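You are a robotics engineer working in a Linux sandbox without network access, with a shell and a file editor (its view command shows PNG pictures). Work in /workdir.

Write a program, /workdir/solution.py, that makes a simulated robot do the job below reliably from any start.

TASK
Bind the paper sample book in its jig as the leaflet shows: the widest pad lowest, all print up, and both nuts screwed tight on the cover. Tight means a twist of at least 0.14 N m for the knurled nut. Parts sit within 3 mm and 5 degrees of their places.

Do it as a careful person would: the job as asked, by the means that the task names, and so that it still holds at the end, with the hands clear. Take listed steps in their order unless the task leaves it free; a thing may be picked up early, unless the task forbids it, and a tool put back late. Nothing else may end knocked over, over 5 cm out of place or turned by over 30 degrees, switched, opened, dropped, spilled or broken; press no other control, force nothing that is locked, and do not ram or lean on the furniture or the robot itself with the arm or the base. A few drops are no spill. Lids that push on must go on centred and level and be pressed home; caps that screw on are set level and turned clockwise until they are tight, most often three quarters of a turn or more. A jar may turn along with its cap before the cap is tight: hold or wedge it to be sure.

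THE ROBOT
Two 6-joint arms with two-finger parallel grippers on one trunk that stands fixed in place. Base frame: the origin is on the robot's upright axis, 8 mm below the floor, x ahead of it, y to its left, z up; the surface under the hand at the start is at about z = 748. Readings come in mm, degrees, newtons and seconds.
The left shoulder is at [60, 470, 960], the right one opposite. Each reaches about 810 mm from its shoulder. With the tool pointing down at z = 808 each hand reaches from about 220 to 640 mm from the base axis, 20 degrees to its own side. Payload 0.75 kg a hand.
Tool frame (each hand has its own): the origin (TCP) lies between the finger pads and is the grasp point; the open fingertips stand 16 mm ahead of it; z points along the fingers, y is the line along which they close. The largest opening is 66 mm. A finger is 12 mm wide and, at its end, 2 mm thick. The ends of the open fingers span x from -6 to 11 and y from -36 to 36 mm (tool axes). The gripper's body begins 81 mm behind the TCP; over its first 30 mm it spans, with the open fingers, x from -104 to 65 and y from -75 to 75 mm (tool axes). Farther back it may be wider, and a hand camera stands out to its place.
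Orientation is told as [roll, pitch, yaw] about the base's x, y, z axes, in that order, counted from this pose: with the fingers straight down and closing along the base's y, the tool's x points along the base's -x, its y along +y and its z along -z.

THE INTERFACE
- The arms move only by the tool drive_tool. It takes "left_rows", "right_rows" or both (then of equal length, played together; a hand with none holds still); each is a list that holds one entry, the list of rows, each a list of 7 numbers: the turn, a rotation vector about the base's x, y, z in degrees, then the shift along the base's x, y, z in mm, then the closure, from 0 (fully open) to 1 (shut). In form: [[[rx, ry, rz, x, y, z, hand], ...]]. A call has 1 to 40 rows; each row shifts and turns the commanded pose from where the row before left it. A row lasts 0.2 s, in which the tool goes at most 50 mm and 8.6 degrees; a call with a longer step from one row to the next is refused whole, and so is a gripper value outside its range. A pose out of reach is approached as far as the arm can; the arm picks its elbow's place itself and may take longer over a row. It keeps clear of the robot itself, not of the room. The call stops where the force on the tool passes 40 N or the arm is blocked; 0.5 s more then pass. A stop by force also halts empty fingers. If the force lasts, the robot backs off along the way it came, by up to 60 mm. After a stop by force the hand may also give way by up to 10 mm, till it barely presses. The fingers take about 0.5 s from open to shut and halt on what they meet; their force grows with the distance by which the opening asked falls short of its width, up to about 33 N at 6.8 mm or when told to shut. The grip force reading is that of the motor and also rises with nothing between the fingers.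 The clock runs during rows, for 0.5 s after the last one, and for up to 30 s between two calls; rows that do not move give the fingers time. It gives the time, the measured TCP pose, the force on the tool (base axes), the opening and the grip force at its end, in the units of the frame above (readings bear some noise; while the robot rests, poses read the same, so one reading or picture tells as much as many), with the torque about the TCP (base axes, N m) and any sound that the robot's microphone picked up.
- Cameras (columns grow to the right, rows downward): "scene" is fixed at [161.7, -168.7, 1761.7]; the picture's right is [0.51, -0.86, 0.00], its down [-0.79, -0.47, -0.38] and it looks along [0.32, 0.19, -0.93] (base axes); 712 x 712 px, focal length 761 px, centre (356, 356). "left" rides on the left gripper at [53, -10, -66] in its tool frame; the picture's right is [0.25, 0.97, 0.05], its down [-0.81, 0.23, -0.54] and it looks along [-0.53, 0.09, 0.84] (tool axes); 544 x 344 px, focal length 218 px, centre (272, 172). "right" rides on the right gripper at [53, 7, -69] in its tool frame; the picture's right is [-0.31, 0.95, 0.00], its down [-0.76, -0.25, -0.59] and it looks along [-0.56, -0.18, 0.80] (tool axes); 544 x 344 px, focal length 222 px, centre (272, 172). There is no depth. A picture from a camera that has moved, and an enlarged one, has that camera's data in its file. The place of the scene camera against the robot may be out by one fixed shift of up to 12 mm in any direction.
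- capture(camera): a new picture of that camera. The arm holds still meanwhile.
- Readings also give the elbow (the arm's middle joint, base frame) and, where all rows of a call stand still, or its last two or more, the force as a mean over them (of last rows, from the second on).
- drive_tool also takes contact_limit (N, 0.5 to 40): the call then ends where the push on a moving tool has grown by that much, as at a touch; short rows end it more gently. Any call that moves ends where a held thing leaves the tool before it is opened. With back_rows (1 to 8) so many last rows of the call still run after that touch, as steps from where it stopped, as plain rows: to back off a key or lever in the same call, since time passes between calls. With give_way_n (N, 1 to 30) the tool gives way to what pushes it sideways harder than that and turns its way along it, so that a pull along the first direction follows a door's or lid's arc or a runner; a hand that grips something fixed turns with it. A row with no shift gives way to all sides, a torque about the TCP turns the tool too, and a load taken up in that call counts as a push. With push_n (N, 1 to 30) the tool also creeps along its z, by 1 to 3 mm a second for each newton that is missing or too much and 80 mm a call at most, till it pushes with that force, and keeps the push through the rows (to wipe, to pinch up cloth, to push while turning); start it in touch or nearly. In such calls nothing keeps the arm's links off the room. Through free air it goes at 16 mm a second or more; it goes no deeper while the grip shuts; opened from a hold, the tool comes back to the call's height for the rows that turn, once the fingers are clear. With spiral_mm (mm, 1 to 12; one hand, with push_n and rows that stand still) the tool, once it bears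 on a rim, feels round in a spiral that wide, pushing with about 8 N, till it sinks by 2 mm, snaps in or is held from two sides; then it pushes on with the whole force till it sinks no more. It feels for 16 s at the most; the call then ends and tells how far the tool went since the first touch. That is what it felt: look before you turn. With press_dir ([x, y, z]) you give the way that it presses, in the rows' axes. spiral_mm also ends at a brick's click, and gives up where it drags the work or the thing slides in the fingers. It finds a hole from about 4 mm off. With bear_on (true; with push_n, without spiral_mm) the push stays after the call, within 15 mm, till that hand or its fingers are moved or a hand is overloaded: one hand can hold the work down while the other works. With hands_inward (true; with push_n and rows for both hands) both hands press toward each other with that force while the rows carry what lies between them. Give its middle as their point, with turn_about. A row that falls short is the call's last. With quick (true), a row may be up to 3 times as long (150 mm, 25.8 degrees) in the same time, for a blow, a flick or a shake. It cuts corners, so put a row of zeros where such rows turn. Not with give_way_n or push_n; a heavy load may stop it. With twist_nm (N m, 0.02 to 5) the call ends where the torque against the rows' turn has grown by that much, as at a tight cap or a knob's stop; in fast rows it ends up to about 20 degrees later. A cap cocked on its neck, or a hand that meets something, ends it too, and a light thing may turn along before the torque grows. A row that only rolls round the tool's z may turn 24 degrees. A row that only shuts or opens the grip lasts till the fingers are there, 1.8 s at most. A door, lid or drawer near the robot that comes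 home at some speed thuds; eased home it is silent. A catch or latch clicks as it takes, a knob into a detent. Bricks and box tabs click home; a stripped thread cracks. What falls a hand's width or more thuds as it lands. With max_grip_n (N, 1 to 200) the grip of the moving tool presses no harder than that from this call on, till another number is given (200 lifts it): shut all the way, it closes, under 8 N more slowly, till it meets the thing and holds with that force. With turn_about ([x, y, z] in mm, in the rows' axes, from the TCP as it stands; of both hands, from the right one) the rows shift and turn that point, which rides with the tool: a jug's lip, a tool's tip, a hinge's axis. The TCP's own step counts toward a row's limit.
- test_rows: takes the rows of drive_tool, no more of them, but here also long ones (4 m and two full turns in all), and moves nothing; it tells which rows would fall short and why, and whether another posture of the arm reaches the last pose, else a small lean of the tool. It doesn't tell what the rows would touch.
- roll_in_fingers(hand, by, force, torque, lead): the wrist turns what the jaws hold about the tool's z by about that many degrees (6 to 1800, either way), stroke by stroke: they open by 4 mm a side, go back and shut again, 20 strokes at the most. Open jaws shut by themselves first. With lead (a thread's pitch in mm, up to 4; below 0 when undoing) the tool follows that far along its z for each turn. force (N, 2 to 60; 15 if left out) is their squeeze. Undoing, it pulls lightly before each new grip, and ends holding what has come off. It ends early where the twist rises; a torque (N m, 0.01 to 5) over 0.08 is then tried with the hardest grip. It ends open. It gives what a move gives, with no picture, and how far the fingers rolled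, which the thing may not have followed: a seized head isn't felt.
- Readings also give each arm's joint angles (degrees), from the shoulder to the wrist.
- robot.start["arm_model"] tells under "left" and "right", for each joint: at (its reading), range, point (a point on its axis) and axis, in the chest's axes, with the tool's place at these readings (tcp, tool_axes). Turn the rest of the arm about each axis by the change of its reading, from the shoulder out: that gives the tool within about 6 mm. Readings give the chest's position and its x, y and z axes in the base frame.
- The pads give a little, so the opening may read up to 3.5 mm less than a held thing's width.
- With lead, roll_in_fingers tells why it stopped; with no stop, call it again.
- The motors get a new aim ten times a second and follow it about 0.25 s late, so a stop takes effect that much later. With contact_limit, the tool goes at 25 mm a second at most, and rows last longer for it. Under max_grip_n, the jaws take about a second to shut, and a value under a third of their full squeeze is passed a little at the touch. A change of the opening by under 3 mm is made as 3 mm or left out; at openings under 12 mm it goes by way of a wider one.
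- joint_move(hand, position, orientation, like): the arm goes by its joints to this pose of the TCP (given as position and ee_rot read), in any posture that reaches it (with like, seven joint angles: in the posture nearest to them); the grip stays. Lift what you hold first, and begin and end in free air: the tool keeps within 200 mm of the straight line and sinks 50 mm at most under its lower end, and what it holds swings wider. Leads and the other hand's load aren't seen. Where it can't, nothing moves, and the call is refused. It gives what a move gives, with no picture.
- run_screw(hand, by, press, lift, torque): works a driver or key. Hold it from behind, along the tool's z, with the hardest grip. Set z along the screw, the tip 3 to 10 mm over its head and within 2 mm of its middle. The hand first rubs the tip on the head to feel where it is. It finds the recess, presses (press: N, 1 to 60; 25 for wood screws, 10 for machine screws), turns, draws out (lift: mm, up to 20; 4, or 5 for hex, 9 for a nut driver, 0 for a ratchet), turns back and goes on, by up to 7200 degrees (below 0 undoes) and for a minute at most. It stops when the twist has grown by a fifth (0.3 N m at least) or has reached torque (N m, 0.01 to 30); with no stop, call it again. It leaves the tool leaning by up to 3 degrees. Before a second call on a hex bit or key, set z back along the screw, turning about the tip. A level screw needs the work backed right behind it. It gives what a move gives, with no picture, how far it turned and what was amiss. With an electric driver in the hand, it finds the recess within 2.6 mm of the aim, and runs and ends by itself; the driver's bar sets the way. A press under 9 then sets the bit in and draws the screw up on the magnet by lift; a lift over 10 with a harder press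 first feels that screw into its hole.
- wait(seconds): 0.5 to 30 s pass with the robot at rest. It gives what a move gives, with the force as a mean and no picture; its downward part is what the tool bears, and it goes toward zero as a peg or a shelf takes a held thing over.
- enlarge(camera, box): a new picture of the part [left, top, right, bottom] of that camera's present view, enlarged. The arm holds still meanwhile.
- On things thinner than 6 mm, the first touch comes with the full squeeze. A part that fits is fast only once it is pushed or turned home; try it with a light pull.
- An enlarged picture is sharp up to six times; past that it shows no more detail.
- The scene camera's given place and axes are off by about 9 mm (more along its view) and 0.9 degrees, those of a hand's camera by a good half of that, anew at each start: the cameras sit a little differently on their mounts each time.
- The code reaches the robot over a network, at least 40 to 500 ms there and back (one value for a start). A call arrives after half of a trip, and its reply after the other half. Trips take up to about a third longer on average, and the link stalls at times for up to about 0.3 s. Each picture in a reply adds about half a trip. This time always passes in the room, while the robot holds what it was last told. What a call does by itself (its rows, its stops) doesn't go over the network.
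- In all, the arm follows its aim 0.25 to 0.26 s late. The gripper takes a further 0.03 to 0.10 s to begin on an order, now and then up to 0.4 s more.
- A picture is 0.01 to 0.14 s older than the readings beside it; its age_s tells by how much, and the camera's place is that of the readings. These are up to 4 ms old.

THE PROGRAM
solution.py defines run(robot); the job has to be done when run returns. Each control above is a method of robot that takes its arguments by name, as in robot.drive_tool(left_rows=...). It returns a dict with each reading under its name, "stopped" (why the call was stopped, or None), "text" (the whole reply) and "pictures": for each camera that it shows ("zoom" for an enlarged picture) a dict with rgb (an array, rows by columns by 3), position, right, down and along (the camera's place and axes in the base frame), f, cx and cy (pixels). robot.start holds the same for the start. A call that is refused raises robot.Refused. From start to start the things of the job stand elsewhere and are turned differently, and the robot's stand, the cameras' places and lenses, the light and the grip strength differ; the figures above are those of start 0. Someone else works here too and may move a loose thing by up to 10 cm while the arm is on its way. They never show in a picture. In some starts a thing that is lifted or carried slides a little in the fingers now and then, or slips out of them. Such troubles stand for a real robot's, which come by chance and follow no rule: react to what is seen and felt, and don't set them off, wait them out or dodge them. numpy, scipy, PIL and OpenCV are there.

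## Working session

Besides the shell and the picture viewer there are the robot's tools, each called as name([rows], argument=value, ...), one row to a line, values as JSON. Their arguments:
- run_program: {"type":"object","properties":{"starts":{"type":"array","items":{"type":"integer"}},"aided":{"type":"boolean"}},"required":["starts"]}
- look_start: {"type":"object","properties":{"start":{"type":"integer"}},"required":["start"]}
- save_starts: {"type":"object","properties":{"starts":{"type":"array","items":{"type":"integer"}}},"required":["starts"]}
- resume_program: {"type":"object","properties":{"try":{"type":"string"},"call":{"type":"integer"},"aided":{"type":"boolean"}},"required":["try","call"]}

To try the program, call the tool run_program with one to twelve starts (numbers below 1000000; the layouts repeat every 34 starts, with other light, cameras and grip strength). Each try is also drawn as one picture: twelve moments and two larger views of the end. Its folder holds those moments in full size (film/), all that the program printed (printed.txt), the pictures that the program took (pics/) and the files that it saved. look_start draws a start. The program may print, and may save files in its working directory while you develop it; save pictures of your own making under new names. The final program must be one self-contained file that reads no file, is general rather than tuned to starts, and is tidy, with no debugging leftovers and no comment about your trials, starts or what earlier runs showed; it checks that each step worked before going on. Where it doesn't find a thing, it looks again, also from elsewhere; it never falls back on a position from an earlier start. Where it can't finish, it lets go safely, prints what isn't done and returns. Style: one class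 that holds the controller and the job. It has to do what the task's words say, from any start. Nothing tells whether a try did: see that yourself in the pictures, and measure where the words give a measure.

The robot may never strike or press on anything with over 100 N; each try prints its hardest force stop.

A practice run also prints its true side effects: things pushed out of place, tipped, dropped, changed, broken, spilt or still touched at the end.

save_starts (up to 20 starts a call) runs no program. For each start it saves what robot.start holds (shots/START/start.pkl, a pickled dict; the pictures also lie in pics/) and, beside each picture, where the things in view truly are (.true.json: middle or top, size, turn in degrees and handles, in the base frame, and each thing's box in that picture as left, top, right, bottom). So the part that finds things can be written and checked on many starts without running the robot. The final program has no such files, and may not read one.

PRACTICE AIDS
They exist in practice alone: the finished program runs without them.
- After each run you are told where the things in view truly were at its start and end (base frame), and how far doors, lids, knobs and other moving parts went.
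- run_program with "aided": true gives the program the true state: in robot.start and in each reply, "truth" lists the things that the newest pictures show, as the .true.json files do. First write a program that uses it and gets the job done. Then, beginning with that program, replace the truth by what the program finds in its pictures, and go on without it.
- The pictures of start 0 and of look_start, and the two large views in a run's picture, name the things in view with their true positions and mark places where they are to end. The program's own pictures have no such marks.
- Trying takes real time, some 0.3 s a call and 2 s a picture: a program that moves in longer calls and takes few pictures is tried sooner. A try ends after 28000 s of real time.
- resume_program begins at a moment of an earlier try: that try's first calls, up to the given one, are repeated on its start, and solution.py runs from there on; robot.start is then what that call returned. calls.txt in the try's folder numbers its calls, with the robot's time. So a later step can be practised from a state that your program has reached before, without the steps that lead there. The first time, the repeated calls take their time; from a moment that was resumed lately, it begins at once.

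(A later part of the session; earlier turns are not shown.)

```bash
cd /workdir; cat src/e_cal.py src/g_bind.py src/h_job.py src/dev.txt
```

```text
    # ---- Edge models ----

    @staticmethod
    def finger_edges():
        edges = np.vstack([edge((-2.1, 33.2, 14.2), (-17.2, 37.3, -28.8), 4 * X, 20),
                           edge((0.1, 33, 16.1), (6.7, 33, 16.1), -6 * Z, 10),
                           edge((8.65, 36.15, 14.2), (13.3, 45.15, -7.8), -3 * X, 12)])
        return np.vstack([edges, edges * [1, -1, 1]])

    @staticmethod
    def slab_edges(eye, size, top, rounding):
        """The upper edges of a box as seen from the eye, with the sides that show."""
        edges = []
        for (out, along), sign in product(((X, Y), (Y, X)), (-1, 1)):
            half, length, out = out @ size / 2, along @ size / 2 - 3, out * sign
            side_shows = eye @ out > half
            core = out * (half - rounding) + Z * (top - size[2] + rounding if side_shows else top - rounding)
            grazed = unit(np.cross(along, eye - core))
            limb = core + rounding * grazed * np.sign(grazed @ (out - Z if side_shows else out + Z))
            upper = out * (half - 0.3 * rounding) + Z * (top - 0.3 * rounding) if side_shows else limb
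            edges.append(edge(upper - along * length, upper + along * length, -4 * out,
                              int(length / 2.5) + 6, limb - upper))
        return np.vstack(edges)

    @staticmethod
    def circle_edges(middle, radius, inward, count, side=0 * Z, eye=0 * Z):
        angles = np.linspace(0, 2 * np.pi, count, endpoint=False)[:, None]
        out = np.cos(angles) * X + np.sin(angles) * Y
        points = middle + radius * out
        side_shows = ((eye - points) * out).sum(1, keepdims=True) > 0
        return np.stack([points, points + 0.1 * np.cross(Z, out), points - inward * out,
                         points + side * side_shows], 1)

    def holes(self, kind):
        """The middles of a part's holes in its lower face."""
        if kind == "brass":
            return np.zeros((1, 3))
        return grid((-POST_X, POST_X), (SIZES[kind][1] / 2 - HOLE_INSET,), (0,)) * self.scale

    def outline(self, kind):
        """Points that span a thing."""
        return grid(np.linspace(-0.5, 0.5, 9), (-0.5, 0, 0.5), (0, 1)) * SIZES.get(kind, PLATE) * self.scale

    def model(self, kind, holes=True):
        """The function that gives a thing's edges, in groups of one colour, as seen from a place in its frame."""
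        size = np.array(SIZES.get(kind, PLATE)) * self.scale

        def nut(eye):
            bore = NUT_BORE * self.scale
            rim = self.circle_edges(Z * size[2], size[0] / 2 - 0.15, 3, 48, -Z * NUT_HEAD * self.scale, eye)
            mouth = self.circle_edges(0 * Z, bore, 0, 24)
            mouth[:, 2, 2] += 0.35 * size[2]
            through = mouth[:, 0] + (eye - mouth[:, 0]) * size[2] / eye[2]
            return [np.vstack([rim, self.circle_edges(Z * size[2], bore, -2.5, 20)]),
                    mouth[norm(through[:, :2], axis=1) < bore - 0.6]]

        def slab(eye):
            rings = [self.circle_edges(hole + Z * size[2], HOLE_RADIUS * self.scale, -2.5, 20) for hole in self.holes(kind)]
            return [np.vstack([self.slab_edges(eye, size, size[2], 0.4)] + rings * holes)]

        return {"wood": lambda eye: [self.slab_edges(eye, size, 0, 1.0)], "brass": nut}.get(kind, slab)

    # ---- Calibration ----

    def find_fingers(self, arm, views):
        """Measures how the camera truly sits on the hand from where the open fingers show."""
        edges = apply(inv(arm.mount), self.finger_edges())
        unmasked = [(Record(**{**vars(view), "free": arm.wide.free}), np.eye(4)) for view in views]
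        found = self.fit(lambda eye: [edges], np.eye(4), (4, 4, 7, 0.2, 0.2, 0.2), unmasked,
                         (12, 8, 4, 3, 2, 1, 0.6), colour=np.percentile(arm.wide.rgb, 12, (0, 1)))
        if found.share < 0.5:
            raise RuntimeError(f"the {arm.name} camera does not show the fingers")
        arm.mount_error = arm.finger_fit = inv(found.pose)

    def sight_jig(self, view, guess, reaches, share):
        """Measures the jig's plate in a view and, if that much of it fits, calibrates with it."""
        camera = self.camera(view)
        doubt = np.array([1.5, 1.5, 1.5, 0.25, 0.25, 0.3]) * reaches[0]
        found = self.fit(self.model("wood"), guess, doubt, [(view, camera)], reaches)
        if found.share < share or found.hits < 85:
            return False
        spread = 4 * inv(found.information + 1e-4 * np.eye(6)) + np.diag(np.square([0.15] * 3 + [0.05] * 3))
        self.sightings.append(Record(arm=view.arm, joints=view.joints, jig=inv(camera) @ found.pose,
                                     scale=self.scale, weight=np.linalg.cholesky(inv(spread)).T))
        self.jig = found.pose if self.jig is None else self.jig
        self.adjust()
        return True

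    def seek_jig(self, arm):
        """Looks for the jig from where the hand is, without trusting the arm's calibration."""
        view = self.look(arm)
        arm.window = cv2.distanceTransform(view.free, cv2.DIST_L2, 3)
        self.map[:] = UNSEEN
        self.chart(view)
        near, reach = ((470, 0), 260) if self.jig is None else (self.jig[:2, 3], 60)
        guess = self.spot("wood", near, reach)[0][1] @ pose(Z * PLATE[2])
        view = self.look(arm, apply(guess, self.outline("wood")))
        return self.sight_jig(view, guess, (12, 9, 6, 4, 2, 1), 0.72)

    def calibrate(self, arm):
        """Finds the fingers and the jig, then looks at the jig in postures that differ widely."""
        places = [pose((x, -arm.side * y, self.table + 270), Y * 180)
                  for x, y in ((330, 300), (370, 70), (320, 150), (430, 140), (300, 10))]
        views = [arm.wide]
        for place in places[:2]:
            self.travel(arm, place, 160.0)
            views.append(self.look(arm))
        self.find_fingers(arm, views)
        if not any(self.travel(arm, place, 160.0) and self.seek_jig(arm) for place in places[1:]):
            raise RuntimeError("the jig was not found")
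        plate = apply(self.jig, self.outline("wood"))
        postures = np.array([self.solve(arm, tool) for distance in (225, 280)
                             for _, tool in self.viewpoints(arm, plate, distance)])
        used, missing = [arm.joints], 7
        while missing:
            if len(used) > 16:
                raise RuntimeError("the jig could not be measured")
            for _ in range(missing):
                apart = norm((postures[:, None] - used) * [2, 1, 0.7, 1.3, 1.3, 0.6], axis=2).min(1)
                used.append(postures[apart.argmax()])
            tour = used[-missing:]
            while tour:
                nearest = norm(tour - arm.joints, axis=1).argmin()
                self.cross(arm, tour.pop(nearest), 120.0)
                missing -= self.seek_jig(arm)

    def adjust(self):
        """Finds the jig's pose, the things' scale and the arms' errors that explain all sightings."""
        def misfit(values):
            self.jig, self.scale = pose(values[:3], Z * values[3]), values[4] / 100
            errors = [np.full(6, (self.scale - 0.96) / 0.08)]
            for arm, own in zip(self.arms, values[5:].reshape(2, 3, 6)):
                arm.offsets, arm.base = own[0], from_vector(own[1])
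                arm.mount_error = arm.finger_fit @ from_vector(own[2])
                errors += list(own / CALIBRATION_DOUBT)
            for sighting in self.sightings:
                seen = sighting.jig.copy()
                seen[:3, 3] *= self.scale / sighting.scale
                errors.append(sighting.weight @ to_vector(inv(self.jig) @ self.camera(sighting) @ seen))
            return np.array(errors)

        values = np.r_[self.jig[:3, 3], to_vector(self.jig)[5], 100 * self.scale]
        for arm in self.arms:
            values = np.r_[values, arm.offsets, to_vector(arm.base), to_vector(inv(arm.finger_fit) @ arm.mount_error)]
        for tolerance in (1000, 20, 8, 4, 3):
            error = misfit(values)
            weight = 1 / np.hypot(1, norm(error, axis=1, keepdims=True) / tolerance)
            weight[:-len(self.sightings)] = 1
            slope = [(weight * (misfit(values + step) - error)).ravel() / 0.01 for step in 0.01 * np.eye(len(values))]
            values = values - np.linalg.lstsq(np.transpose(slope), (weight * error).ravel(), rcond=None)[0]
        misfit(values)
        self.table = self.jig[2, 3] - PLATE[2] * self.scale

    # ---- Binding ----

    def post_edges(self, eye):
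        """The outlines of what shows of the posts above the stack, in the board's frame."""
        groups = []
        for x in (-POST_X, POST_X):
            foot, top = (np.array([x, POST_Y, z]) * self.scale for z in (self.stack + 2, POST_TOP - 1.5))
            out = unit(np.cross(Z, eye - foot)) * POST_RADIUS * self.scale
            groups.append(np.vstack([edge(foot + sign * out, top + sign * out, -sign * 0.6 * out, 14) for sign in (-1, 1)]))
        return groups

    def seat(self, kind):
        """Where a part belongs on the stack."""
        return self.board @ pose(np.array([0, POST_Y, self.stack]) * self.scale - self.holes(kind).mean(0))

    def view_book(self, arm):
        """Looks at the book from two sides, and measures where its posts stand within the jig's play."""
        arm.closure, views = 0.0, []
        for _ in range(2):
            self.visit(arm, apply(self.jig @ pose(15 * Z), self.outline("wood")), 215, unlike=views)
            self.sight_jig(self.look(arm, apply(self.jig, self.outline("wood"))), self.jig, (3, 1.5, 1), 0.6)
            views.append(self.look(arm, apply(self.jig, grid((-82, 82), (-28, 28), (self.stack, POST_TOP)) * self.scale), 5))
        views = [(view, self.camera(view)) for view in views]
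        found = self.fit(self.post_edges, self.jig, (0.5, 0.5, 0.01, 0.01, 0.01, 0.4), views, (2, 1.2, 0.8))
        self.board = found.pose if found.share > 0.3 else self.jig
        return views

    def engage(self, arm, seat):
        """Lowers the held thing over the posts onto its seat; tells whether it is still held."""
        kind = arm.held.kind
        tips = (POST_TOP - self.stack) * self.scale
        self.travel(arm, seat @ pose(Z * (tips + 26)) @ inv(arm.held.pose), CARRY_HEIGHT)
        for attempt in range(5):
            if not self.check_held(arm):
                return False
            aim = seat @ pose(apply(turned(Z, 137.5 * attempt), X * 0.45 * np.sqrt(max(attempt - 1, 0))))
            self.line(arm, aim @ pose(Z * (tips + 14)) @ inv(arm.held.pose))
            for level in [*np.arange(tips - 6, 2, -7), -1]:
                left = self.lower(arm, aim @ pose(Z * level) @ inv(arm.held.pose))
                if not self.check_held(arm):
                    return False
                height = apply(inv(seat) @ self.tool(arm) @ arm.held.pose, self.holes(kind))[:, 2].max()
                if height < 2.5:
                    return True
                if left > 0.5 or height > level + 3:
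                    break
            self.line(arm, aim @ pose(Z * (tips + 24)) @ inv(arm.held.pose))
        raise RuntimeError(f"the {NAMES[kind]} does not go over the posts")

    def add(self, kind):
        """Puts a pad or the cover over the posts and down on the stack."""
        for _ in range(4):
            arm, seat = self.fetch(kind, self.seat(kind))
            self.engage(arm, seat)
            self.let_go(arm)
            self.stack += SIZES[kind][2]
            found = self.fit(self.model(kind), seat, (2, 2, 3, 2, 2, 2), self.view_book(arm), (4, 2, 1))
            if found.share > 0.5 and np.abs(to_vector(inv(seat) @ found.pose)).max() < 2.5:
                return
            self.stack -= SIZES[kind][2]
            raise RuntimeError("not seated")


    # ---- Screwing ----

    def strokes(self, seat):
        """The arm, the grasp and the nut's poses, clockwise, that make the longest stroke at a post."""
        choices = []
        for arm, lean in product(self.arms, range(0, 46, 5)):
            grasp = self.grasp("brass", 0, lean, 0)
            tools = [seat @ pose(8 * Z, -Z * yaw) @ grasp for yaw in range(0, 360, 5)]
            easy = [self.strain(arm, tool) < 1 and min(self.clearance(apply(tool, BODY))) > 15 for tool in tools]
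            for run, in ndimage.find_objects(ndimage.label(easy * 2)[0]):
                yaws = 5 * np.arange(run.start, run.stop)
                choices.append((np.ptp(yaws) - lean, Record(arm=arm, grasp=grasp, yaws=yaws)))
        if not choices:
            raise RuntimeError("a post cannot be reached")
        return max(choices, key=lambda choice: choice[0])[1]
    # ---- The job ----

    def prepare(self):
        for arm in self.arms:
            self.calibrate(arm)
        self.board = self.jig
        self.survey()


def run(robot):
    BookBinder(robot).prepare()


# ======== practice only ========
import pickle, time, traceback
from PIL import Image
np.set_printoptions(precision=2,suppress=True,linewidth=220)
REC=[]; LOG=[None]
def strip(r): return {**r,'pictures':{c:{k:v for k,v in p.items() if k!='rgb'} for c,p in r['pictures'].items()}}
def log(*a): print(*a,file=LOG[0],flush=True)
class Spy:
    def __init__(s,robot):
        s.r=robot; s.start=robot.start; s.Refused=robot.Refused; s.n=0; s.truth={}; s.last=robot.start; s.note(robot.start)
    def note(s,r):
        for t in r.get('truth') or []:
            s.truth[(t['name'],t['size'][1]) if t['name']!='knurled nut' else (t['name'],round(t['centre'][0]/30),round(t['centre'][1]/30))]=t
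    def __getattr__(s,n):
        def f(**k):
            r=getattr(s.r,n)(**k); s.n+=1; s.note(r); REC.append((n,k,strip(r)))
            if 'left_position' in r:
                s.last=r
                x=[l for l in r['text'].split('\n') if l and not l.startswith(('left_','right_','chest','clock','left joints','right joints','stops so far','stopped in'))]
                if x or r['stopped']: log('   !!',s.n,n,r['stopped'],x)
            return r
        return f
def P(b,*a): log('[%d %.0fs]'%(b.robot.n,b.robot.last['clock']),*a)
_fit=BookBinder.fit; NF=[0]
def overlay(b,model,place,views,name,reach,colour=None):
    ims=[]
    for v,c in views:
        im=cv2.resize((v.rgb*np.where(v.free>0,1,.7)[...,None]+np.where(v.free>0,0,40)[...,None]*np.array([1,0,0])).astype(np.uint8),None,fx=2,fy=2,interpolation=cv2.INTER_CUBIC); L=inv(c)@place
        for S in filter(len,model(inv(L)[:3,3])):
            m=b.match_edges(v,L,S,reach,colour)
            for Q,col in((b.pixels(v,apply(L,S[:,3])),(255,0,255)),(b.pixels(v,apply(L,S[:,0])),(255,0,0)),(m[m[:,7]>0,3:5],(0,255,0))):
                for p in Q:
                    if np.abs(p).max()<3000: cv2.circle(im,(int((p[0]*2+.5)*16),int((p[1]*2+.5)*16)),22,col,-1,cv2.LINE_AA,4)
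        ims.append(im)
    Image.fromarray(np.hstack(ims)).save(name,quality=88)
def fit(b,model,guess,doubt,views,reaches,start=None,colour=None):
    r=_fit(b,model,guess,doubt,views,reaches,start,colour); NF[0]+=1
    who=traceback.extract_stack(limit=2)[0].name
    if who not in QUIET or r.share<.65:
        overlay(b,model,r.pose,views,'f%04d_%d_%s.jpg'%(b.robot.n,NF[0],who),reaches[-1],colour)
        P(b,'  fit',NF[0],who,'share %.2f hits %d'%(r.share,r.hits),'moved',to_vector(inv(guess)@r.pose))
    return r
QUIET={'sight_jig','find_fingers','<genexpr>'}
BookBinder.fit=fit
def savemap(b,name):
    M=inv(np.array([[1,.5,1/3],[-1,.5,1/3],[0,-1,1/3]])); im=np.exp((np.where(b.map>8,-9,b.map)+[-.13,-.22,4.75])@M)-6; im[b.map[...,0]>8]=(255,0,255)
    im=np.ascontiguousarray(np.clip(im,0,255).astype(np.uint8)); im=cv2.resize(im,None,fx=2,fy=2)
    px=lambda Q:(((Q[:,:2]-MAP_ORIGIN)/MAP_CELL*2+.5)[:,::-1]).astype(np.int32)
    if b.leaflet: cv2.polylines(im,[px(apply(b.leaflet.pose,[[-b.leaflet.width/2,0,0],[b.leaflet.width/2,0,0]]))],False,(255,255,255),2)
    for k in SIZES:
        f=b.spot(k,count=4 if k=='brass' else 2); log('   ',k,[(round(float(s),2),T[:2,3].round().tolist()) for s,T in f])
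        for s,T in f[:2 if k=='brass' else 1]: cv2.polylines(im,[px(apply(T,np.array([[-1,-1,0],[1,-1,0],[1,1,0],[-1,1,0]])*SIZES[k]*b.scale/2))],True,(255,0,0),1)
    Image.fromarray(im[::-1,::-1]).save(name)
_survey=BookBinder.survey
def survey(b,*a,**k):
    _survey(b,*a,**k); P(b,'survey; leaflet',to_vector(b.leaflet.pose),b.leaflet.width); savemap(b,'map%04d.png'%b.robot.n)
BookBinder.survey=survey
def report(b):
    P(b,'jig',to_vector(b.jig),'len %.2f table %.1f'%(b.scale*160,b.table))
    for a in b.arms:
        E=[]
        for s in b.sightings:
            if s.arm is a:
                T=s.jig.copy(); T[:3,3]*=b.scale/s.scale; E.append(to_vector(inv(b.jig)@b.camera(s)@T))
        log('   ',a.name,len(E),'off',a.offsets,'base',to_vector(a.base),'mount',to_vector(inv(a.finger_fit)@a.mount_error),'rms',np.sqrt(np.mean(np.square(E),0)) if E else '')
def dump(b):
    pickle.dump({k:v for k,v in b.__dict__.items() if k!='robot'},open('state%04d.pkl'%b.robot.n,'wb'))
def restore(b,f):
    b.__dict__.update(pickle.load(open(f,'rb')))
def run(robot):
    LOG[0]=open('log.txt','w'); REC.append(('start',{},robot.start))
    t=time.process_time()
    if 'RESUME' in globals():
        b=BookBinder.__new__(BookBinder); b.robot=Spy(robot); b.robot.n=RESUME[1]; b.robot.last={'clock':0}
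        restore(b,'/workdir/runs/%s/state%04d.pkl'%RESUME)
    else: b=BookBinder(Spy(robot))
    try: main(b)
    except Exception as e: traceback.print_exc(file=LOG[0]); print('EXC',repr(e))
    pickle.dump(REC,open('rec.pkl','wb'))
    P(b,'end cpu %.0f'%(time.process_time()-t))
def trace(name,before=None,after=None):
    f=getattr(BookBinder,name)
    def g(b,*a,**k):
        if before: before(b,*a,**k)
        r=f(b,*a,**k)
        if after: after(b,r,*a,**k)
        return r
    setattr(BookBinder,name,g)
SEAT=[None]
def gdesc(G): return 'lean %.0f e %.0f flip %d'%(np.degrees(np.arcsin(G[2,0])),apply(G,FINGERTIP)[0],G[0,0]<0)
trace('plan',after=lambda b,r,kind,place,seat:P(b,'PLAN',kind,to_vector(place),r.take.arm.name,gdesc(r.take.grasp),'cost %.2f'%r.cost,'direct' if r.direct else to_vector(r.goal)))
trace('pick',after=lambda b,r,kind,take:P(b,'PICK',kind,r,take.arm.opening,to_vector(take.grasp@take.arm.held.pose) if r else ''))
trace('engage',before=lambda b,arm,seat:SEAT.__setitem__(0,seat),after=lambda b,r,arm,seat:P(b,'ENGAGED',r))
trace('let_go',before=lambda b,arm:SEAT.__setitem__(0,None))
trace('view_book',after=lambda b,r,arm:P(b,'BOARD',to_vector(inv(b.jig)@b.board)))
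def _drv(b,r,arm,*a,**k):
    if SEAT[0] is not None and arm.held:
        H=apply(inv(SEAT[0])@b.tool(arm)@arm.held.pose,b.holes(arm.held.kind))-b.holes(arm.held.kind)-Z*(POST_TOP-b.stack)*b.scale
        P(b,'     holes',H.ravel(),'lag2 %.2f Fz %.1f'%((arm.joints-arm.command)[1],b.robot.last[arm.name+'_force'][2]),traceback.extract_stack(limit=4)[0].name)
trace('drive',after=_drv)
```

```bash
cd /workdir; cat src/f_pick.py; cat exp/m3.py exp/m2.py
```

```text
    # ---- Finding and picking up ----

    def find(self, kind, near=None):
        """Measures the pose of a loose thing; of two nuts, the one nearer to a place."""
        for offset in (0.0, 40.0, None):
            places = [(score, place) for score, place in self.spot(kind, count=3) if score > 0.12]
            if near is not None:
                places.sort(key=lambda found: norm(found[1][:3, 3] - near) / 3000 - min(found[0], 0.8))
            for _, place in places:
                found = self.inspect(kind, place)
                if found is not None:
                    return found
            if offset is not None:
                self.survey(offset)
        raise RuntimeError(f"the {NAMES[kind]} was not found")

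    def inspect(self, kind, place):
        """Looks at a place from two sides; gives the thing's pose if it is there or close by."""
        arm = min(self.arms, key=lambda arm: norm(place[:3, 3] - arm.shoulder) + 60 * arm.parked)
        arm.closure = 0.0
        for _ in range(3):
            self.visit(arm, apply(place, self.outline(kind)), 250)
            self.chart(self.look(arm))
            (score, place), before = self.spot(kind, place[:3, 3], 15)[0], place
            if score < 0.5:
                score, place = self.spot(kind, before[:3, 3], 130)[0]
            if score < 0.2:
                return None
            if norm(place[:3, 3] - before[:3, 3]) > 30:
                continue
            points = apply(place @ pose(6 * Z), self.outline(kind))
            views = [self.look(arm, points, 16)]
            self.visit(arm, points, 190, unlike=views)
            views.append(self.look(arm, points, 24))
            found = self.measure(kind, place, [(view, self.camera(view)) for view in views])
            if found.share > 0.6:
                return found.pose
        return None

    def measure(self, kind, place, views):
        """Fits a thing that lies near a place, maybe raised or tilted, and either way round."""
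        if kind == "brass":
            return self.fit(self.model(kind), place, (8, 8, 8, 1, 1, 0.01), views, (8, 5, 3, 1.5, 1))
        starts = [place @ pose(Z * rise, Y * tilt) for rise, tilt in ((0, 0), (12, 0), (12, 10), (12, -10))]
        rough = max((self.fit(self.model(kind, holes=False), place @ pose(6 * Z), (10, 10, 10, 8, 8, 5), views,
                              (10, 7, 4, 2, 1), start) for start in starts), key=lambda found: found.hits)
        return max((self.fit(self.model(kind), rough.pose @ turned(Z, yaw), (2,) * 6, views, (1.5, 1))
                    for yaw in (0, 180)), key=lambda found: found.hits)

    @staticmethod
    def grasp(kind, yaw, lean, along):
        """The tool's pose in a thing's frame; a lean sends the wrist toward the tool's -x."""
        height = {"brass": 7.0, "dark": 0.5}.get(kind, 2.0) + abs(lean) / 15
        return turned(Z, yaw) @ pose((along, 0, height), X * 180) @ turned(Y, lean) @ pose(-FINGERTIP)

    def grasps(self, kind):
        choices = product((0,), range(0, 36, 5), (0,)) if kind == "brass" else product(
            (0, 180), range(-5, 36, 5), range(-36, 37, 9))
        return [(((lean - 12) / 40) ** 2 + (along / 45) ** 2, self.grasp(kind, yaw, lean, along))
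                for yaw, lean, along in choices]

    def effort(self, arm, kind, grasp, place, on_book=False):
        """The least cost of holding a thing at a place, and the pose of the thing for it."""
        best = (np.inf, place)
        beside = grid((-8, 0, 8), np.outer((-1, 1), SIZES[kind][1] * self.scale / 2 + np.array([4, 8, 12])).ravel(), (16,))
        for yaw in range(0, 360, 15 if kind == "brass" else 360):
            thing = place @ turned(Z, yaw)
            tool = thing @ grasp
            cost = self.strain(arm, tool)
            if cost < best[0]:
                cost = max(cost, self.strain(arm, thing @ pose(50 * Z) @ grasp))
                gap = min(self.clearance(apply(tool, BODY)))
                cost += np.exp(1 - gap / 6) if gap > 3 else np.inf
            if cost < best[0] and not on_book:
                cells = (apply(tool, beside + X * FINGERTIP[0])[:, :2] - MAP_ORIGIN) / MAP_CELL
                tints = self.sample(self.map, cells[:, ::-1], cv2.INTER_NEAREST)
                cost += 4 * (1 - np.maximum(self.likeness(tints, "table"), self.likeness(tints, kind)).mean())
            best = min(best, (cost, thing), key=lambda choice: choice[0])
        return best

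    def options(self, kind, place, on_book=False):
        return [Record(arm=arm, grasp=grasp, cost=own / 2 + cost, place=thing)
                for arm, (own, grasp) in product(self.arms, self.grasps(kind))
                for cost, thing in [self.effort(arm, kind, grasp, place, on_book)]]

    def free_places(self, kind):
        """Poses on the bare table in which a thing can be laid down and taken anew."""
        bare = ndimage.binary_closing(self.likeness(self.map, "table") > 0.3)
        room = cv2.distanceTransform(bare.astype(np.uint8), cv2.DIST_L2, 3) * MAP_CELL
        places, outline = [], self.outline(kind)
        for x, y, yaw in product(range(240, 620, 20), range(-400, 401, 25), range(0, 360, 360 if kind == "brass" else 30)):
            place = pose((x, y, self.table), Z * yaw) @ pose(turn=to_vector(self.jig)[3:])
            cells = (apply(place, outline)[:, :2] - MAP_ORIGIN) / MAP_CELL
            if self.sample(room, cells[:, ::-1]).min() > 14:
                places.append(place)
        return [places[index] for index in np.random.default_rng(len(places)).permutation(len(places))[:250]]

    def plan(self, kind, place, seat):
        """A grasp that takes a thing to its seat, or else one and the place where it changes grip."""
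        starts, ends = self.options(kind, place), self.options(kind, seat, True)
        start, end = min(zip(starts, ends), key=lambda pair: pair[0].cost + pair[1].cost)
        best = Record(cost=start.cost + end.cost, take=start, goal=end.place, direct=True)
        starts, ends = ([option for arm in self.arms for option in sorted(
            (option for option in options if option.arm is arm and option.cost < np.inf),
            key=lambda option: option.cost)[:12]] for options in (starts, ends))
        if starts and ends and best.cost > REGRASP_COST:
            for stop in self.free_places(kind):
                first = min(((option.cost + cost, option, goal) for option in starts
                             for cost, goal in [self.effort(option.arm, kind, option.grasp, stop)]), key=lambda c: c[0])
                cost = REGRASP_COST + first[0]
                if cost < best.cost:
                    cost += min(option.cost + self.effort(option.arm, kind, option.grasp, stop)[0] for option in ends)
                if cost < best.cost:
                    best = Record(cost=cost, take=first[1], goal=first[2], direct=False)
        if best.cost == np.inf:
            raise RuntimeError(f"the {NAMES[kind]} cannot be reached")
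        return best

    def pick(self, kind, take):
        """Takes a thing up; tells whether it is in the hand."""
        arm, place, grasp = take.arm, take.place, take.grasp
        width = SIZES[kind][1] * self.scale
        arm.closure = 0.0
        self.travel(arm, place @ pose(50 * Z) @ grasp, 60.0)
        for height, opening, reaches in ((50, FULL_OPENING, (7, 4, 2, 1)), (22, width + 12, (3, 1.5, 0.7))):
            arm.closure = max(0.0, 1 - opening / FULL_OPENING)
            self.line(arm, place @ pose(height * Z) @ grasp, rest=1)
            view = self.look(arm, apply(place, self.outline(kind)), 24)
            found = self.fit(self.model(kind), place, np.multiply(self.freedom(kind), (4, 4, 1, 1, 1, 2)),
                             [(view, self.camera(view))], reaches)
            if found.share < 0.5:
                return False
            place = found.pose
        self.lower(arm, place @ grasp, 5.0, 8.0)
        self.spread(arm, 0, max_grip_n=GRIP)
        arm.held = Record(kind=kind, pose=inv(self.tool(arm)) @ place)
        arm.held.pose[1, 3] = 0
        if abs(arm.opening - width + 1) < 5:
            self.line(arm, pose(40 * Z) @ self.tool(arm), rest=1)
            if self.check_held(arm):
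                return True
            self.line(arm, place @ pose(3 * Z) @ grasp)
        self.let_go(arm)
        return False

    @staticmethod
    def freedom(kind):
        """A nut's turn about its own axis does not show."""
        return (1, 1, 1, 1, 1, 0.001 if kind == "brass" else 1)

    def check_held(self, arm):
        """Measures how the thing sits in the fingers; tells whether it is still there."""
        held = arm.held
        if arm.opening < SIZES[held.kind][1] * self.scale - 7:
            return False
        view = self.look(arm, apply(self.tool(arm) @ held.pose, self.outline(held.kind)), 24)
        for reaches in ((2, 1, 0.5), (10, 6, 3, 1.5, 1, 0.5)):
            found = self.fit(self.model(held.kind), held.pose, np.multiply(self.freedom(held.kind), (5, 1, 3, 3, 5, 1)),
                             [(view, arm.mount @ arm.mount_error)], reaches)
            if found.share > 0.7:
                break
        if found.share > 0.45:
            held.pose = found.pose
        return found.share > 0.45

    def let_go(self, arm):
        self.spread(arm, SIZES[arm.held.kind][1] * self.scale + 12)
        arm.held = None
        self.line(arm, pose(45 * Z) @ self.tool(arm))

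    def lay_down(self, arm, place):
        goal = place @ inv(arm.held.pose)
        self.travel(arm, pose(30 * Z) @ goal, CARRY_HEIGHT)
        self.line(arm, pose(12 * Z) @ goal)
        self.lower(arm, goal, 5.0)
        self.let_go(arm)

    def fetch(self, kind, seat):
        """Gets a thing into a hand that can bring it to its seat; gives that arm and the seat's pose for it."""
        place = None
        for _ in range(8):
            place = self.find(kind, seat[:3, 3]) if place is None else place
            plan = self.plan(kind, place, seat)
            if self.pick(kind, plan.take):
                self.wipe(kind, place)
                if plan.direct:
                    return plan.take.arm, plan.goal
                self.lay_down(plan.take.arm, plan.goal)
                place = plan.goal
            place = self.inspect(kind, place)
        raise RuntimeError(f"the {NAMES[kind]} could not be picked up")

    def wipe(self, kind, place):
        """Takes a thing off the map."""
        local = np.abs((self.cells - place[:2, 3]) @ place[:2, :2])
        self.map[(local < np.array(SIZES[kind][:2]) / 2 + 8).all(2) & (self.likeness(self.map, kind) > 0.1)] = 0

RESUME=('021_start2',437)
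def main(b):
    seat0=b.board@pose(np.array([POST_X,POST_Y,b.stack])*b.scale)
    arm,seat=b.fetch('brass',seat0); SEAT[0]=seat
    tips=8*b.scale
    b.travel(arm, seat @ pose(Z * (tips + 26)) @ inv(arm.held.pose), CARRY_HEIGHT)
    for k in range(4):
        b.check_held(arm)
        b.line(arm, seat @ pose(Z * (tips + 14)) @ inv(arm.held.pose))
        h=b.lower(arm, seat @ inv(arm.held.pose),2.5)
        if h<tips-1.5: break
        b.line(arm, seat @ pose(Z * (tips + 24)) @ inv(arm.held.pose))
    b.line(arm,seat@pose(Z*(h-2),-Z*40)@inv(arm.held.pose)); P(b,arm.torque)
    b.let_go(arm)
    def meas():
        f=b.fit(b.model('brass'),seat0@pose(Z*3),(2,2,4,5,5,.01),b.view_book(arm),(6,4,2,1)); v=to_vector(inv(seat0)@f.pose); P(b,'NUT',v,[ (t['centre'],t['yaw']) for k,t in b.robot.truth.items() if k[0]=='knurled nut' and t['centre'][2]>780]); return seat0@pose(v[:3])
    seat=meas()
    s=b.strokes(seat); arm=s.arm; P(b,arm.name,gdesc(s.grasp),s.yaws[[0,-1]])
    at=lambda yaw,h:seat@pose(Z*h,-Z*yaw)@s.grasp
    n=0
    for k in range(12):
        arm.closure=.45
        b.travel(arm,at(s.yaws[0],35)); b.line(arm,at(s.yaws[0],16)); b.lower(arm,at(s.yaws[0],0),4.)
        b.spread(arm,0,max_grip_n=10+8*n); h=(b.tool(arm)-at(s.yaws[0],0))[2,3]; T=[]
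        for Y_ in np.array_split(s.yaws[1:],5):
            b.follow(arm,[b.solve(arm,at(y,h-3)) for y in Y_])
            P(b,'   ',Y_[-1],(b.tool(arm)-at(Y_[-1],0))[:3,3],arm.force,arm.torque,arm.opening,b.robot.last[arm.name+'_gripper_force'],'lag6 %.2f'%(arm.joints-arm.command)[5]); T.append(arm.torque)
            if arm.torque>.22: break
        b.spread(arm,36); b.line(arm,pose(40*Z)@b.tool(arm))
        seat=meas()
        n+=max(T)>.22
        if n>3: break
def main(b):
    b.prepare(); b.view_book(min(b.arms,key=lambda a:a.parked)); report(b); dump(b)
    for k in ('blue','green','yellow','pink','dark'):
        b.add(k); P(b,'ADDED',k); dump(b)
    report(b)
```

```bash
cd /workdir; cat ed.py L rec.py; ls runs | tail -12; cat exp/plans.py
```

```text
import glob
def rep(old,new,n=1):
    hit=[f for f in glob.glob('/workdir/src/*') if old in open(f).read()]
    assert len(hit)==1 and (n is None or open(hit[0]).read().count(old)==n),(old,hit)
    s=open(hit[0]).read(); open(hit[0],'w').write(s.replace(old,new))
def fn(name,new):
    "replace a whole method (with decorators) by new text"
    import re
    for f in glob.glob('/workdir/src/*.py'):
        s=open(f).read(); m=re.search(r'(    @\w+\n)?    def '+name+r'\(.*?\n(?=\n*(    @|    def |    # ----|def |\Z))',s,re.S) if False else None
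        L=s.split('\n'); i=[k for k,l in enumerate(L) if l.startswith('    def '+name+'(')]
        if not i: continue
        a=i[0]; b=a+1
        if L[a-1].startswith('    @'): a-=1
        while b<len(L) and (L[b]=='' or L[b].startswith('     ')): b+=1
        tail=L[b:] or ['']
        open(f,'w').write('\n'.join(L[:a]+(new.strip('\n').split('\n')+[''] if new.strip() else [])+([''] if tail[0].startswith('def') else [])+tail)); return
    raise KeyError(name)
#!/bin/bash
# L [n]: path of the n-th last run
ls -d /workdir/runs/* | tail -${1:-1} | head -1
import pickle,numpy as np,sys,os,re
np.set_printoptions(precision=1,suppress=True,linewidth=200)
d=sys.argv[1] if '/' in sys.argv[1] else '/workdir/runs/'+sys.argv[1]
R=pickle.load(open(d+'/rec.pkl','rb')); m=re.search(r"^RESUME=\(.*,(\d+)\)",open(d+'/solution.py').read(),re.M); o=int(m[1]) if m else 0
for i in range(int(sys.argv[2]),int(sys.argv[3])+1):
    n,k,r=R[i-o]; h='left' if 'left_rows' in k else 'right'
    if n!='drive_tool': print(i,n); continue
    rows=np.array(k[h+'_rows'][0]); print(i,h[0],len(rows),rows.sum(0)[3:6],'c%.2f'%rows[-1,6],r[h+'_position'],'F',r[h+'_force'],'T',r[h+'_torque'],r[h+'_opening'],r[h+'_gripper_force'],r['stopped'] or '')
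015_start7
016_start7
017_start7
018_start7
019_start7
020_start7
021_start1
021_start2
021_start7
022_start2
023_start2
024_start2
import sys; sys.path.insert(0,'/workdir')
from core import *; from truth import *
for s in range(34):
    T=truth(s)+(truth(s+34))
    if not T: continue
    b=BookBinder(Record(start=start(s))); bb=[t for t in T if t['name']=='back board'][0]; b.scale=bb['size'][0]/160; b.jig=b.board=pose((*bb['centre'][:2],bb['foot_top_z'][0]),Z*bb['yaw']); b.table=b.jig[2,3]-8*b.scale
    L=[t for t in T if t['name']=='leaflet']
    b.leaflet=Record(pose=pose((*L[0]['centre'][:2],b.table),Z*L[0]['yaw'])@pose(-Y*L[0]['size'][1]/2),width=L[0]['size'][0],height=L[0]['size'][2]) if L else Record(pose=b.jig@pose((0,152,-8)),width=430,height=275)
    loc=(b.cells-b.jig[:2,3])@b.jig[:2,:2]; b.map[(loc[...,1]>-190)&(loc[...,1]<150)|(np.abs(loc[...,0])>280)&(loc[...,1]>0)]=0; b.map[(np.abs(loc)<(115,50)).all(2)]=1
    out=[]; seen=set()
    for t in T:
        if (t['name'],tuple(t['centre'])) in seen: continue
        seen.add((t['name'],tuple(t['centre'])))
        k={'front cover':'dark','knurled nut':'brass'}.get(t['name']) or (min(list(SIZES)[:4],key=lambda k:abs(SIZES[k][1]*b.scale-t['size'][1])) if t['name']=='sample pad' else None)
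        if not k: continue
        place=pose(t['centre']-Z*t['size'][2]/2,Z*t['yaw']); b.stack=4+10*list(SIZES).index(k) if k!='brass' else 48
        seat=b.seat(k) if k!='brass' else b.board@pose(np.array([-55,17,48])*b.scale)
        try: p=b.plan(k,place,seat); out.append('%s %s %.1f%s'%(k[:2],p.take.arm.name[0],p.cost,'' if p.direct else '*'))
        except RuntimeError as e: out.append(k+' FAIL %s %s'%(t['centre'],t['yaw']))
    print(s,' | '.join(sorted(out)))
```

```bash
cd /workdir; ls runs/024_start2 | head -20; grep -v "fit \|BOARD" runs/024_start2/log.txt | tail -62 | cut -c1-190
```

```text
calls.txt
f0443_1_measure.jpg
f0446_2_pick.jpg
f0448_3_pick.jpg
f0456_4_check_held.jpg
f0459_5_check_held.jpg
f0473_6_sight_jig.jpg
f0478_8_view_book.jpg
f0478_9_meas.jpg
f0499_12_view_book.jpg
f0499_13_meas.jpg
f0520_16_view_book.jpg
f0520_17_meas.jpg
f0541_20_view_book.jpg
f0541_21_meas.jpg
f0562_24_view_book.jpg
f0562_25_meas.jpg
f0583_28_view_book.jpg
f0583_29_meas.jpg
f0604_32_view_book.jpg
[531 745s]     440 [ 0.38  1.22 -1.92] 0.1 0.09 20.6 7.8 lag6 -0.40
[532 749s]     505 [-0.09  0.43 -5.55] 2.8 0.0 20.4 8.7 lag6 -0.24
[533 752s]     570 [ 0.57  0.35 -5.68] 4.0 0.06 20.4 8.7 lag6 -0.55
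[541 761s] NUT [-0.41 -0.28  3.02 -0.83 -0.31  0.  ] [([348.0, -423.0, 793.0], -143.0), ([457.0, -131.0, 832.0], 30.0), ([450.0, -88.0, 808.0], 102.0)]
[550 782s]     305 [-0.73 -0.51 -5.87] -0.6 0.04 20.4 9.0 lag6 -0.74
[551 786s]     375 [-0.89  0.1  -5.35] -1.9 -0.02 20.4 8.5 lag6 -0.32
[552 789s]     440 [ 0.42 -0.03 -4.39] -0.9 0.04 20.4 8.1 lag6 -0.22
[553 792s]     505 [ 0.98 -1.2  -6.08] 1.4 0.12 20.4 8.3 lag6 -0.32
[554 796s]     570 [ 0.71 -0.81 -6.37] 4.1 0.08 20.4 8.4 lag6 -0.33
[562 805s] NUT [-0.52  0.11  2.74 -0.35  0.06 -0.  ] [([348.0, -423.0, 793.0], -143.0), ([457.0, -131.0, 832.0], 30.0), ([450.0, -88.0, 807.0], 131.0)]
[571 826s]     305 [-0.11 -0.79 -3.51] -1.5 0.03 20.4 8.6 lag6 -0.39
[572 829s]     375 [-0.69  0.61 -2.13] -1.3 0.01 20.4 8.1 lag6 -0.38
[573 832s]     440 [ 0.78  0.19 -4.08] 0.8 0.04 20.4 7.9 lag6 -0.26
[574 836s]     505 [ 0.64 -0.41 -4.61] 4.1 0.04 20.4 7.8 lag6 -0.19
[575 839s]     570 [ 0.5  -0.37 -4.63] 5.8 0.02 20.6 8.1 lag6 -0.29
[583 849s] NUT [-0.39 -0.19  1.96 -1.35  0.05 -0.  ] [([348.0, -423.0, 793.0], -143.0), ([457.0, -131.0, 832.0], 30.0), ([450.0, -88.0, 806.0], 161.0)]
[592 869s]     305 [ 0.71 -1.34 -5.26] 0.4 0.03 20.4 8.8 lag6 -0.42
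[593 873s]     375 [-0.2   0.06 -2.92] -0.7 0.02 20.4 8.7 lag6 -0.38
[594 876s]     440 [ 0.06 -0.5  -5.23] -1.6 0.04 20.4 8.8 lag6 -0.37
[595 880s]     505 [ 0.28  0.35 -5.65] 2.8 0.04 20.4 8.2 lag6 0.02
[596 883s]     570 [ 0.76  0.27 -5.85] 1.8 0.02 20.4 7.9 lag6 -0.08
[604 893s] NUT [ 0.48 -0.35  0.78 -1.85 -2.27 -0.  ] [([348.0, -423.0, 793.0], -143.0), ([457.0, -131.0, 832.0], 30.0), ([450.0, -88.0, 805.0], -169.0)]
[613 914s]     305 [-0.16 -0.33 -3.87] -1.0 0.03 20.4 8.6 lag6 -0.07
[614 917s]     375 [-0.09  0.86 -2.84] -1.2 0.02 20.4 8.2 lag6 -0.05
[615 920s]     440 [ 0.85 -0.47 -4.44] 3.0 0.02 20.4 9.0 lag6 -0.05
[616 924s]     505 [ 1.02 -0.45 -4.94] 1.5 0.03 20.4 8.5 lag6 0.15
[617 927s]     570 [ 0.77 -0.01 -6.65] 2.0 0.01 20.4 8.7 lag6 -0.21
[625 937s] NUT [ 0.39  0.18  0.78 -0.74 -2.16  0.  ] [([348.0, -423.0, 793.0], -143.0), ([457.0, -131.0, 832.0], 30.0), ([450.0, -88.0, 805.0], -140.0)]
[634 958s]     305 [-0.35 -0.41 -0.97] -0.3 0.07 20.4 7.9 lag6 -0.21
[635 962s]     375 [-0.88  1.09  1.35] -0.4 0.13 20.6 9.1 lag6 -0.24
[636 965s]     440 [ 1.64  0.29 -0.54] -0.6 0.11 20.8 9.0 lag6 -0.38
[637 969s]     505 [ 5.35 -8.81 -3.65] 2.2 0.13 17.8 7.8 lag6 0.09
   !! 638 drive_tool stopped in row 14 (right hand): the held thing left the tool; the commanded pose is now the measured one []
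[638 972s]     570 [ 10.7  -15.97  -1.64] 1.7 -0.03 0.0 9.8 lag6 0.00
[648 984s] NUT [-0.03 -0.32  0.6  -0.79 -1.22 -0.  ] [([348.0, -423.0, 793.0], -143.0), ([457.0, -131.0, 832.0], 30.0), ([450.0, -88.0, 804.0], 85.0), ([467.0, -90.0, 805.0], 85.0)]
[658 1005s]     305 [ 1.87 -2.03 -3.64] 1.1 0.07 21.0 9.2 lag6 -0.58
[659 1009s]     375 [ 0.1   0.65 -3.47] -1.0 0.13 20.6 8.3 lag6 -0.49
[660 1012s]     440 [ 1.74  0.26 -4.23] -0.6 0.16 20.6 8.7 lag6 -0.64
[661 1016s]     505 [ 5.72 -8.44 -6.99] 3.4 0.18 18.4 8.2 lag6 -0.30
   !! 662 drive_tool stopped in row 14 (right hand): the held thing left the tool; the commanded pose is now the measured one []
[662 1020s]     570 [  9.4  -15.43  -3.89] 5.2 -0.03 0.0 0.8 lag6 0.00
[672 1032s] NUT [-0.2  -0.6   0.02 -2.34 -1.48 -0.  ] [([348.0, -423.0, 793.0], -143.0), ([457.0, -131.0, 832.0], 30.0), ([450.0, -88.0, 804.0], 81.0), ([468.0, -90.0, 805.0], 80.0)]
[681 1052s]     305 [-0.58  0.27 -2.21] -0.3 0.04 21.2 9.7 lag6 -0.66
[682 1056s]     375 [-0.33  0.19 -0.56] -1.1 0.09 20.8 8.6 lag6 -0.53
[683 1060s]     440 [ 2.88  0.32 -0.05] 2.6 0.08 20.6 8.7 lag6 -0.24
[684 1063s]     505 [  8.41 -11.79  -6.13] 2.2 0.14 13.6 7.9 lag6 -0.44
   !! 685 drive_tool stopped in row 10 (right hand): the held thing left the tool; the commanded pose is now the measured one []
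[685 1066s]     570 [ 11.17 -19.93  -5.28] 0.8 -0.01 0.0 22.2 lag6 0.00
[695 1077s] NUT [ 0.16 -0.7  -0.13 -1.76 -2.18 -0.  ] [([348.0, -423.0, 793.0], -143.0), ([457.0, -131.0, 832.0], 30.0), ([450.0, -88.0, 804.0], 94.0), ([468.0, -90.0, 805.0], 80.0)]
[704 1098s]     305 [ 0.77 -0.46 -0.67] 1.5 0.09 20.8 9.1 lag6 -0.30
[705 1102s]     375 [-0.41 -0.07 -0.28] 0.3 0.13 20.6 8.8 lag6 -0.53
[706 1105s]     440 [ 1.02  0.28 -1.22] 2.4 0.13 20.6 8.4 lag6 -0.92
[707 1108s]     505 [-0.14  0.01 -6.11] 0.1 0.1 20.8 9.6 lag6 -0.57
[708 1112s]     570 [-0.13 -0.37 -6.1 ] -1.3 0.13 20.8 8.8 lag6 -0.67
[716 1122s] NUT [ 0.03 -1.49  0.09 -1.7  -1.41 -0.  ] [([348.0, -423.0, 793.0], -143.0), ([457.0, -131.0, 832.0], 30.0), ([449.0, -88.0, 804.0], 46.0), ([468.0, -90.0, 805.0], 80.0)]
[726 1144s]     305 [ 1.61 -1.05 -0.01] 0.6 0.1 21.0 9.6 lag6 -0.73
[727 1147s]     375 [ 0.52 -0.33  0.59] 1.4 0.1 21.0 9.5 lag6 -0.42
[728 1150s]     440 [ 0.71 -0.08  0.01] -0.9 0.04 20.6 8.7 lag6 -0.34
[729 1154s]     505 [ 0.92 -0.66 -5.11] -1.0 0.09 20.6 8.8 lag6 -0.51
[730 1157s]     570 [ 0.49 -0.43 -6.12] -0.6 0.13 20.6 9.4 lag6 -0.73
[738 1167s] NUT [ 0.34 -1.1   0.46 -2.11 -1.89 -0.  ] [([348.0, -423.0, 793.0], -143.0), ([457.0, -131.0, 832.0], 30.0), ([449.0, -88.0, 804.0], 45.0), ([468.0, -90.0, 805.0], 80.0)]
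[738 1167s] end cpu 26
```

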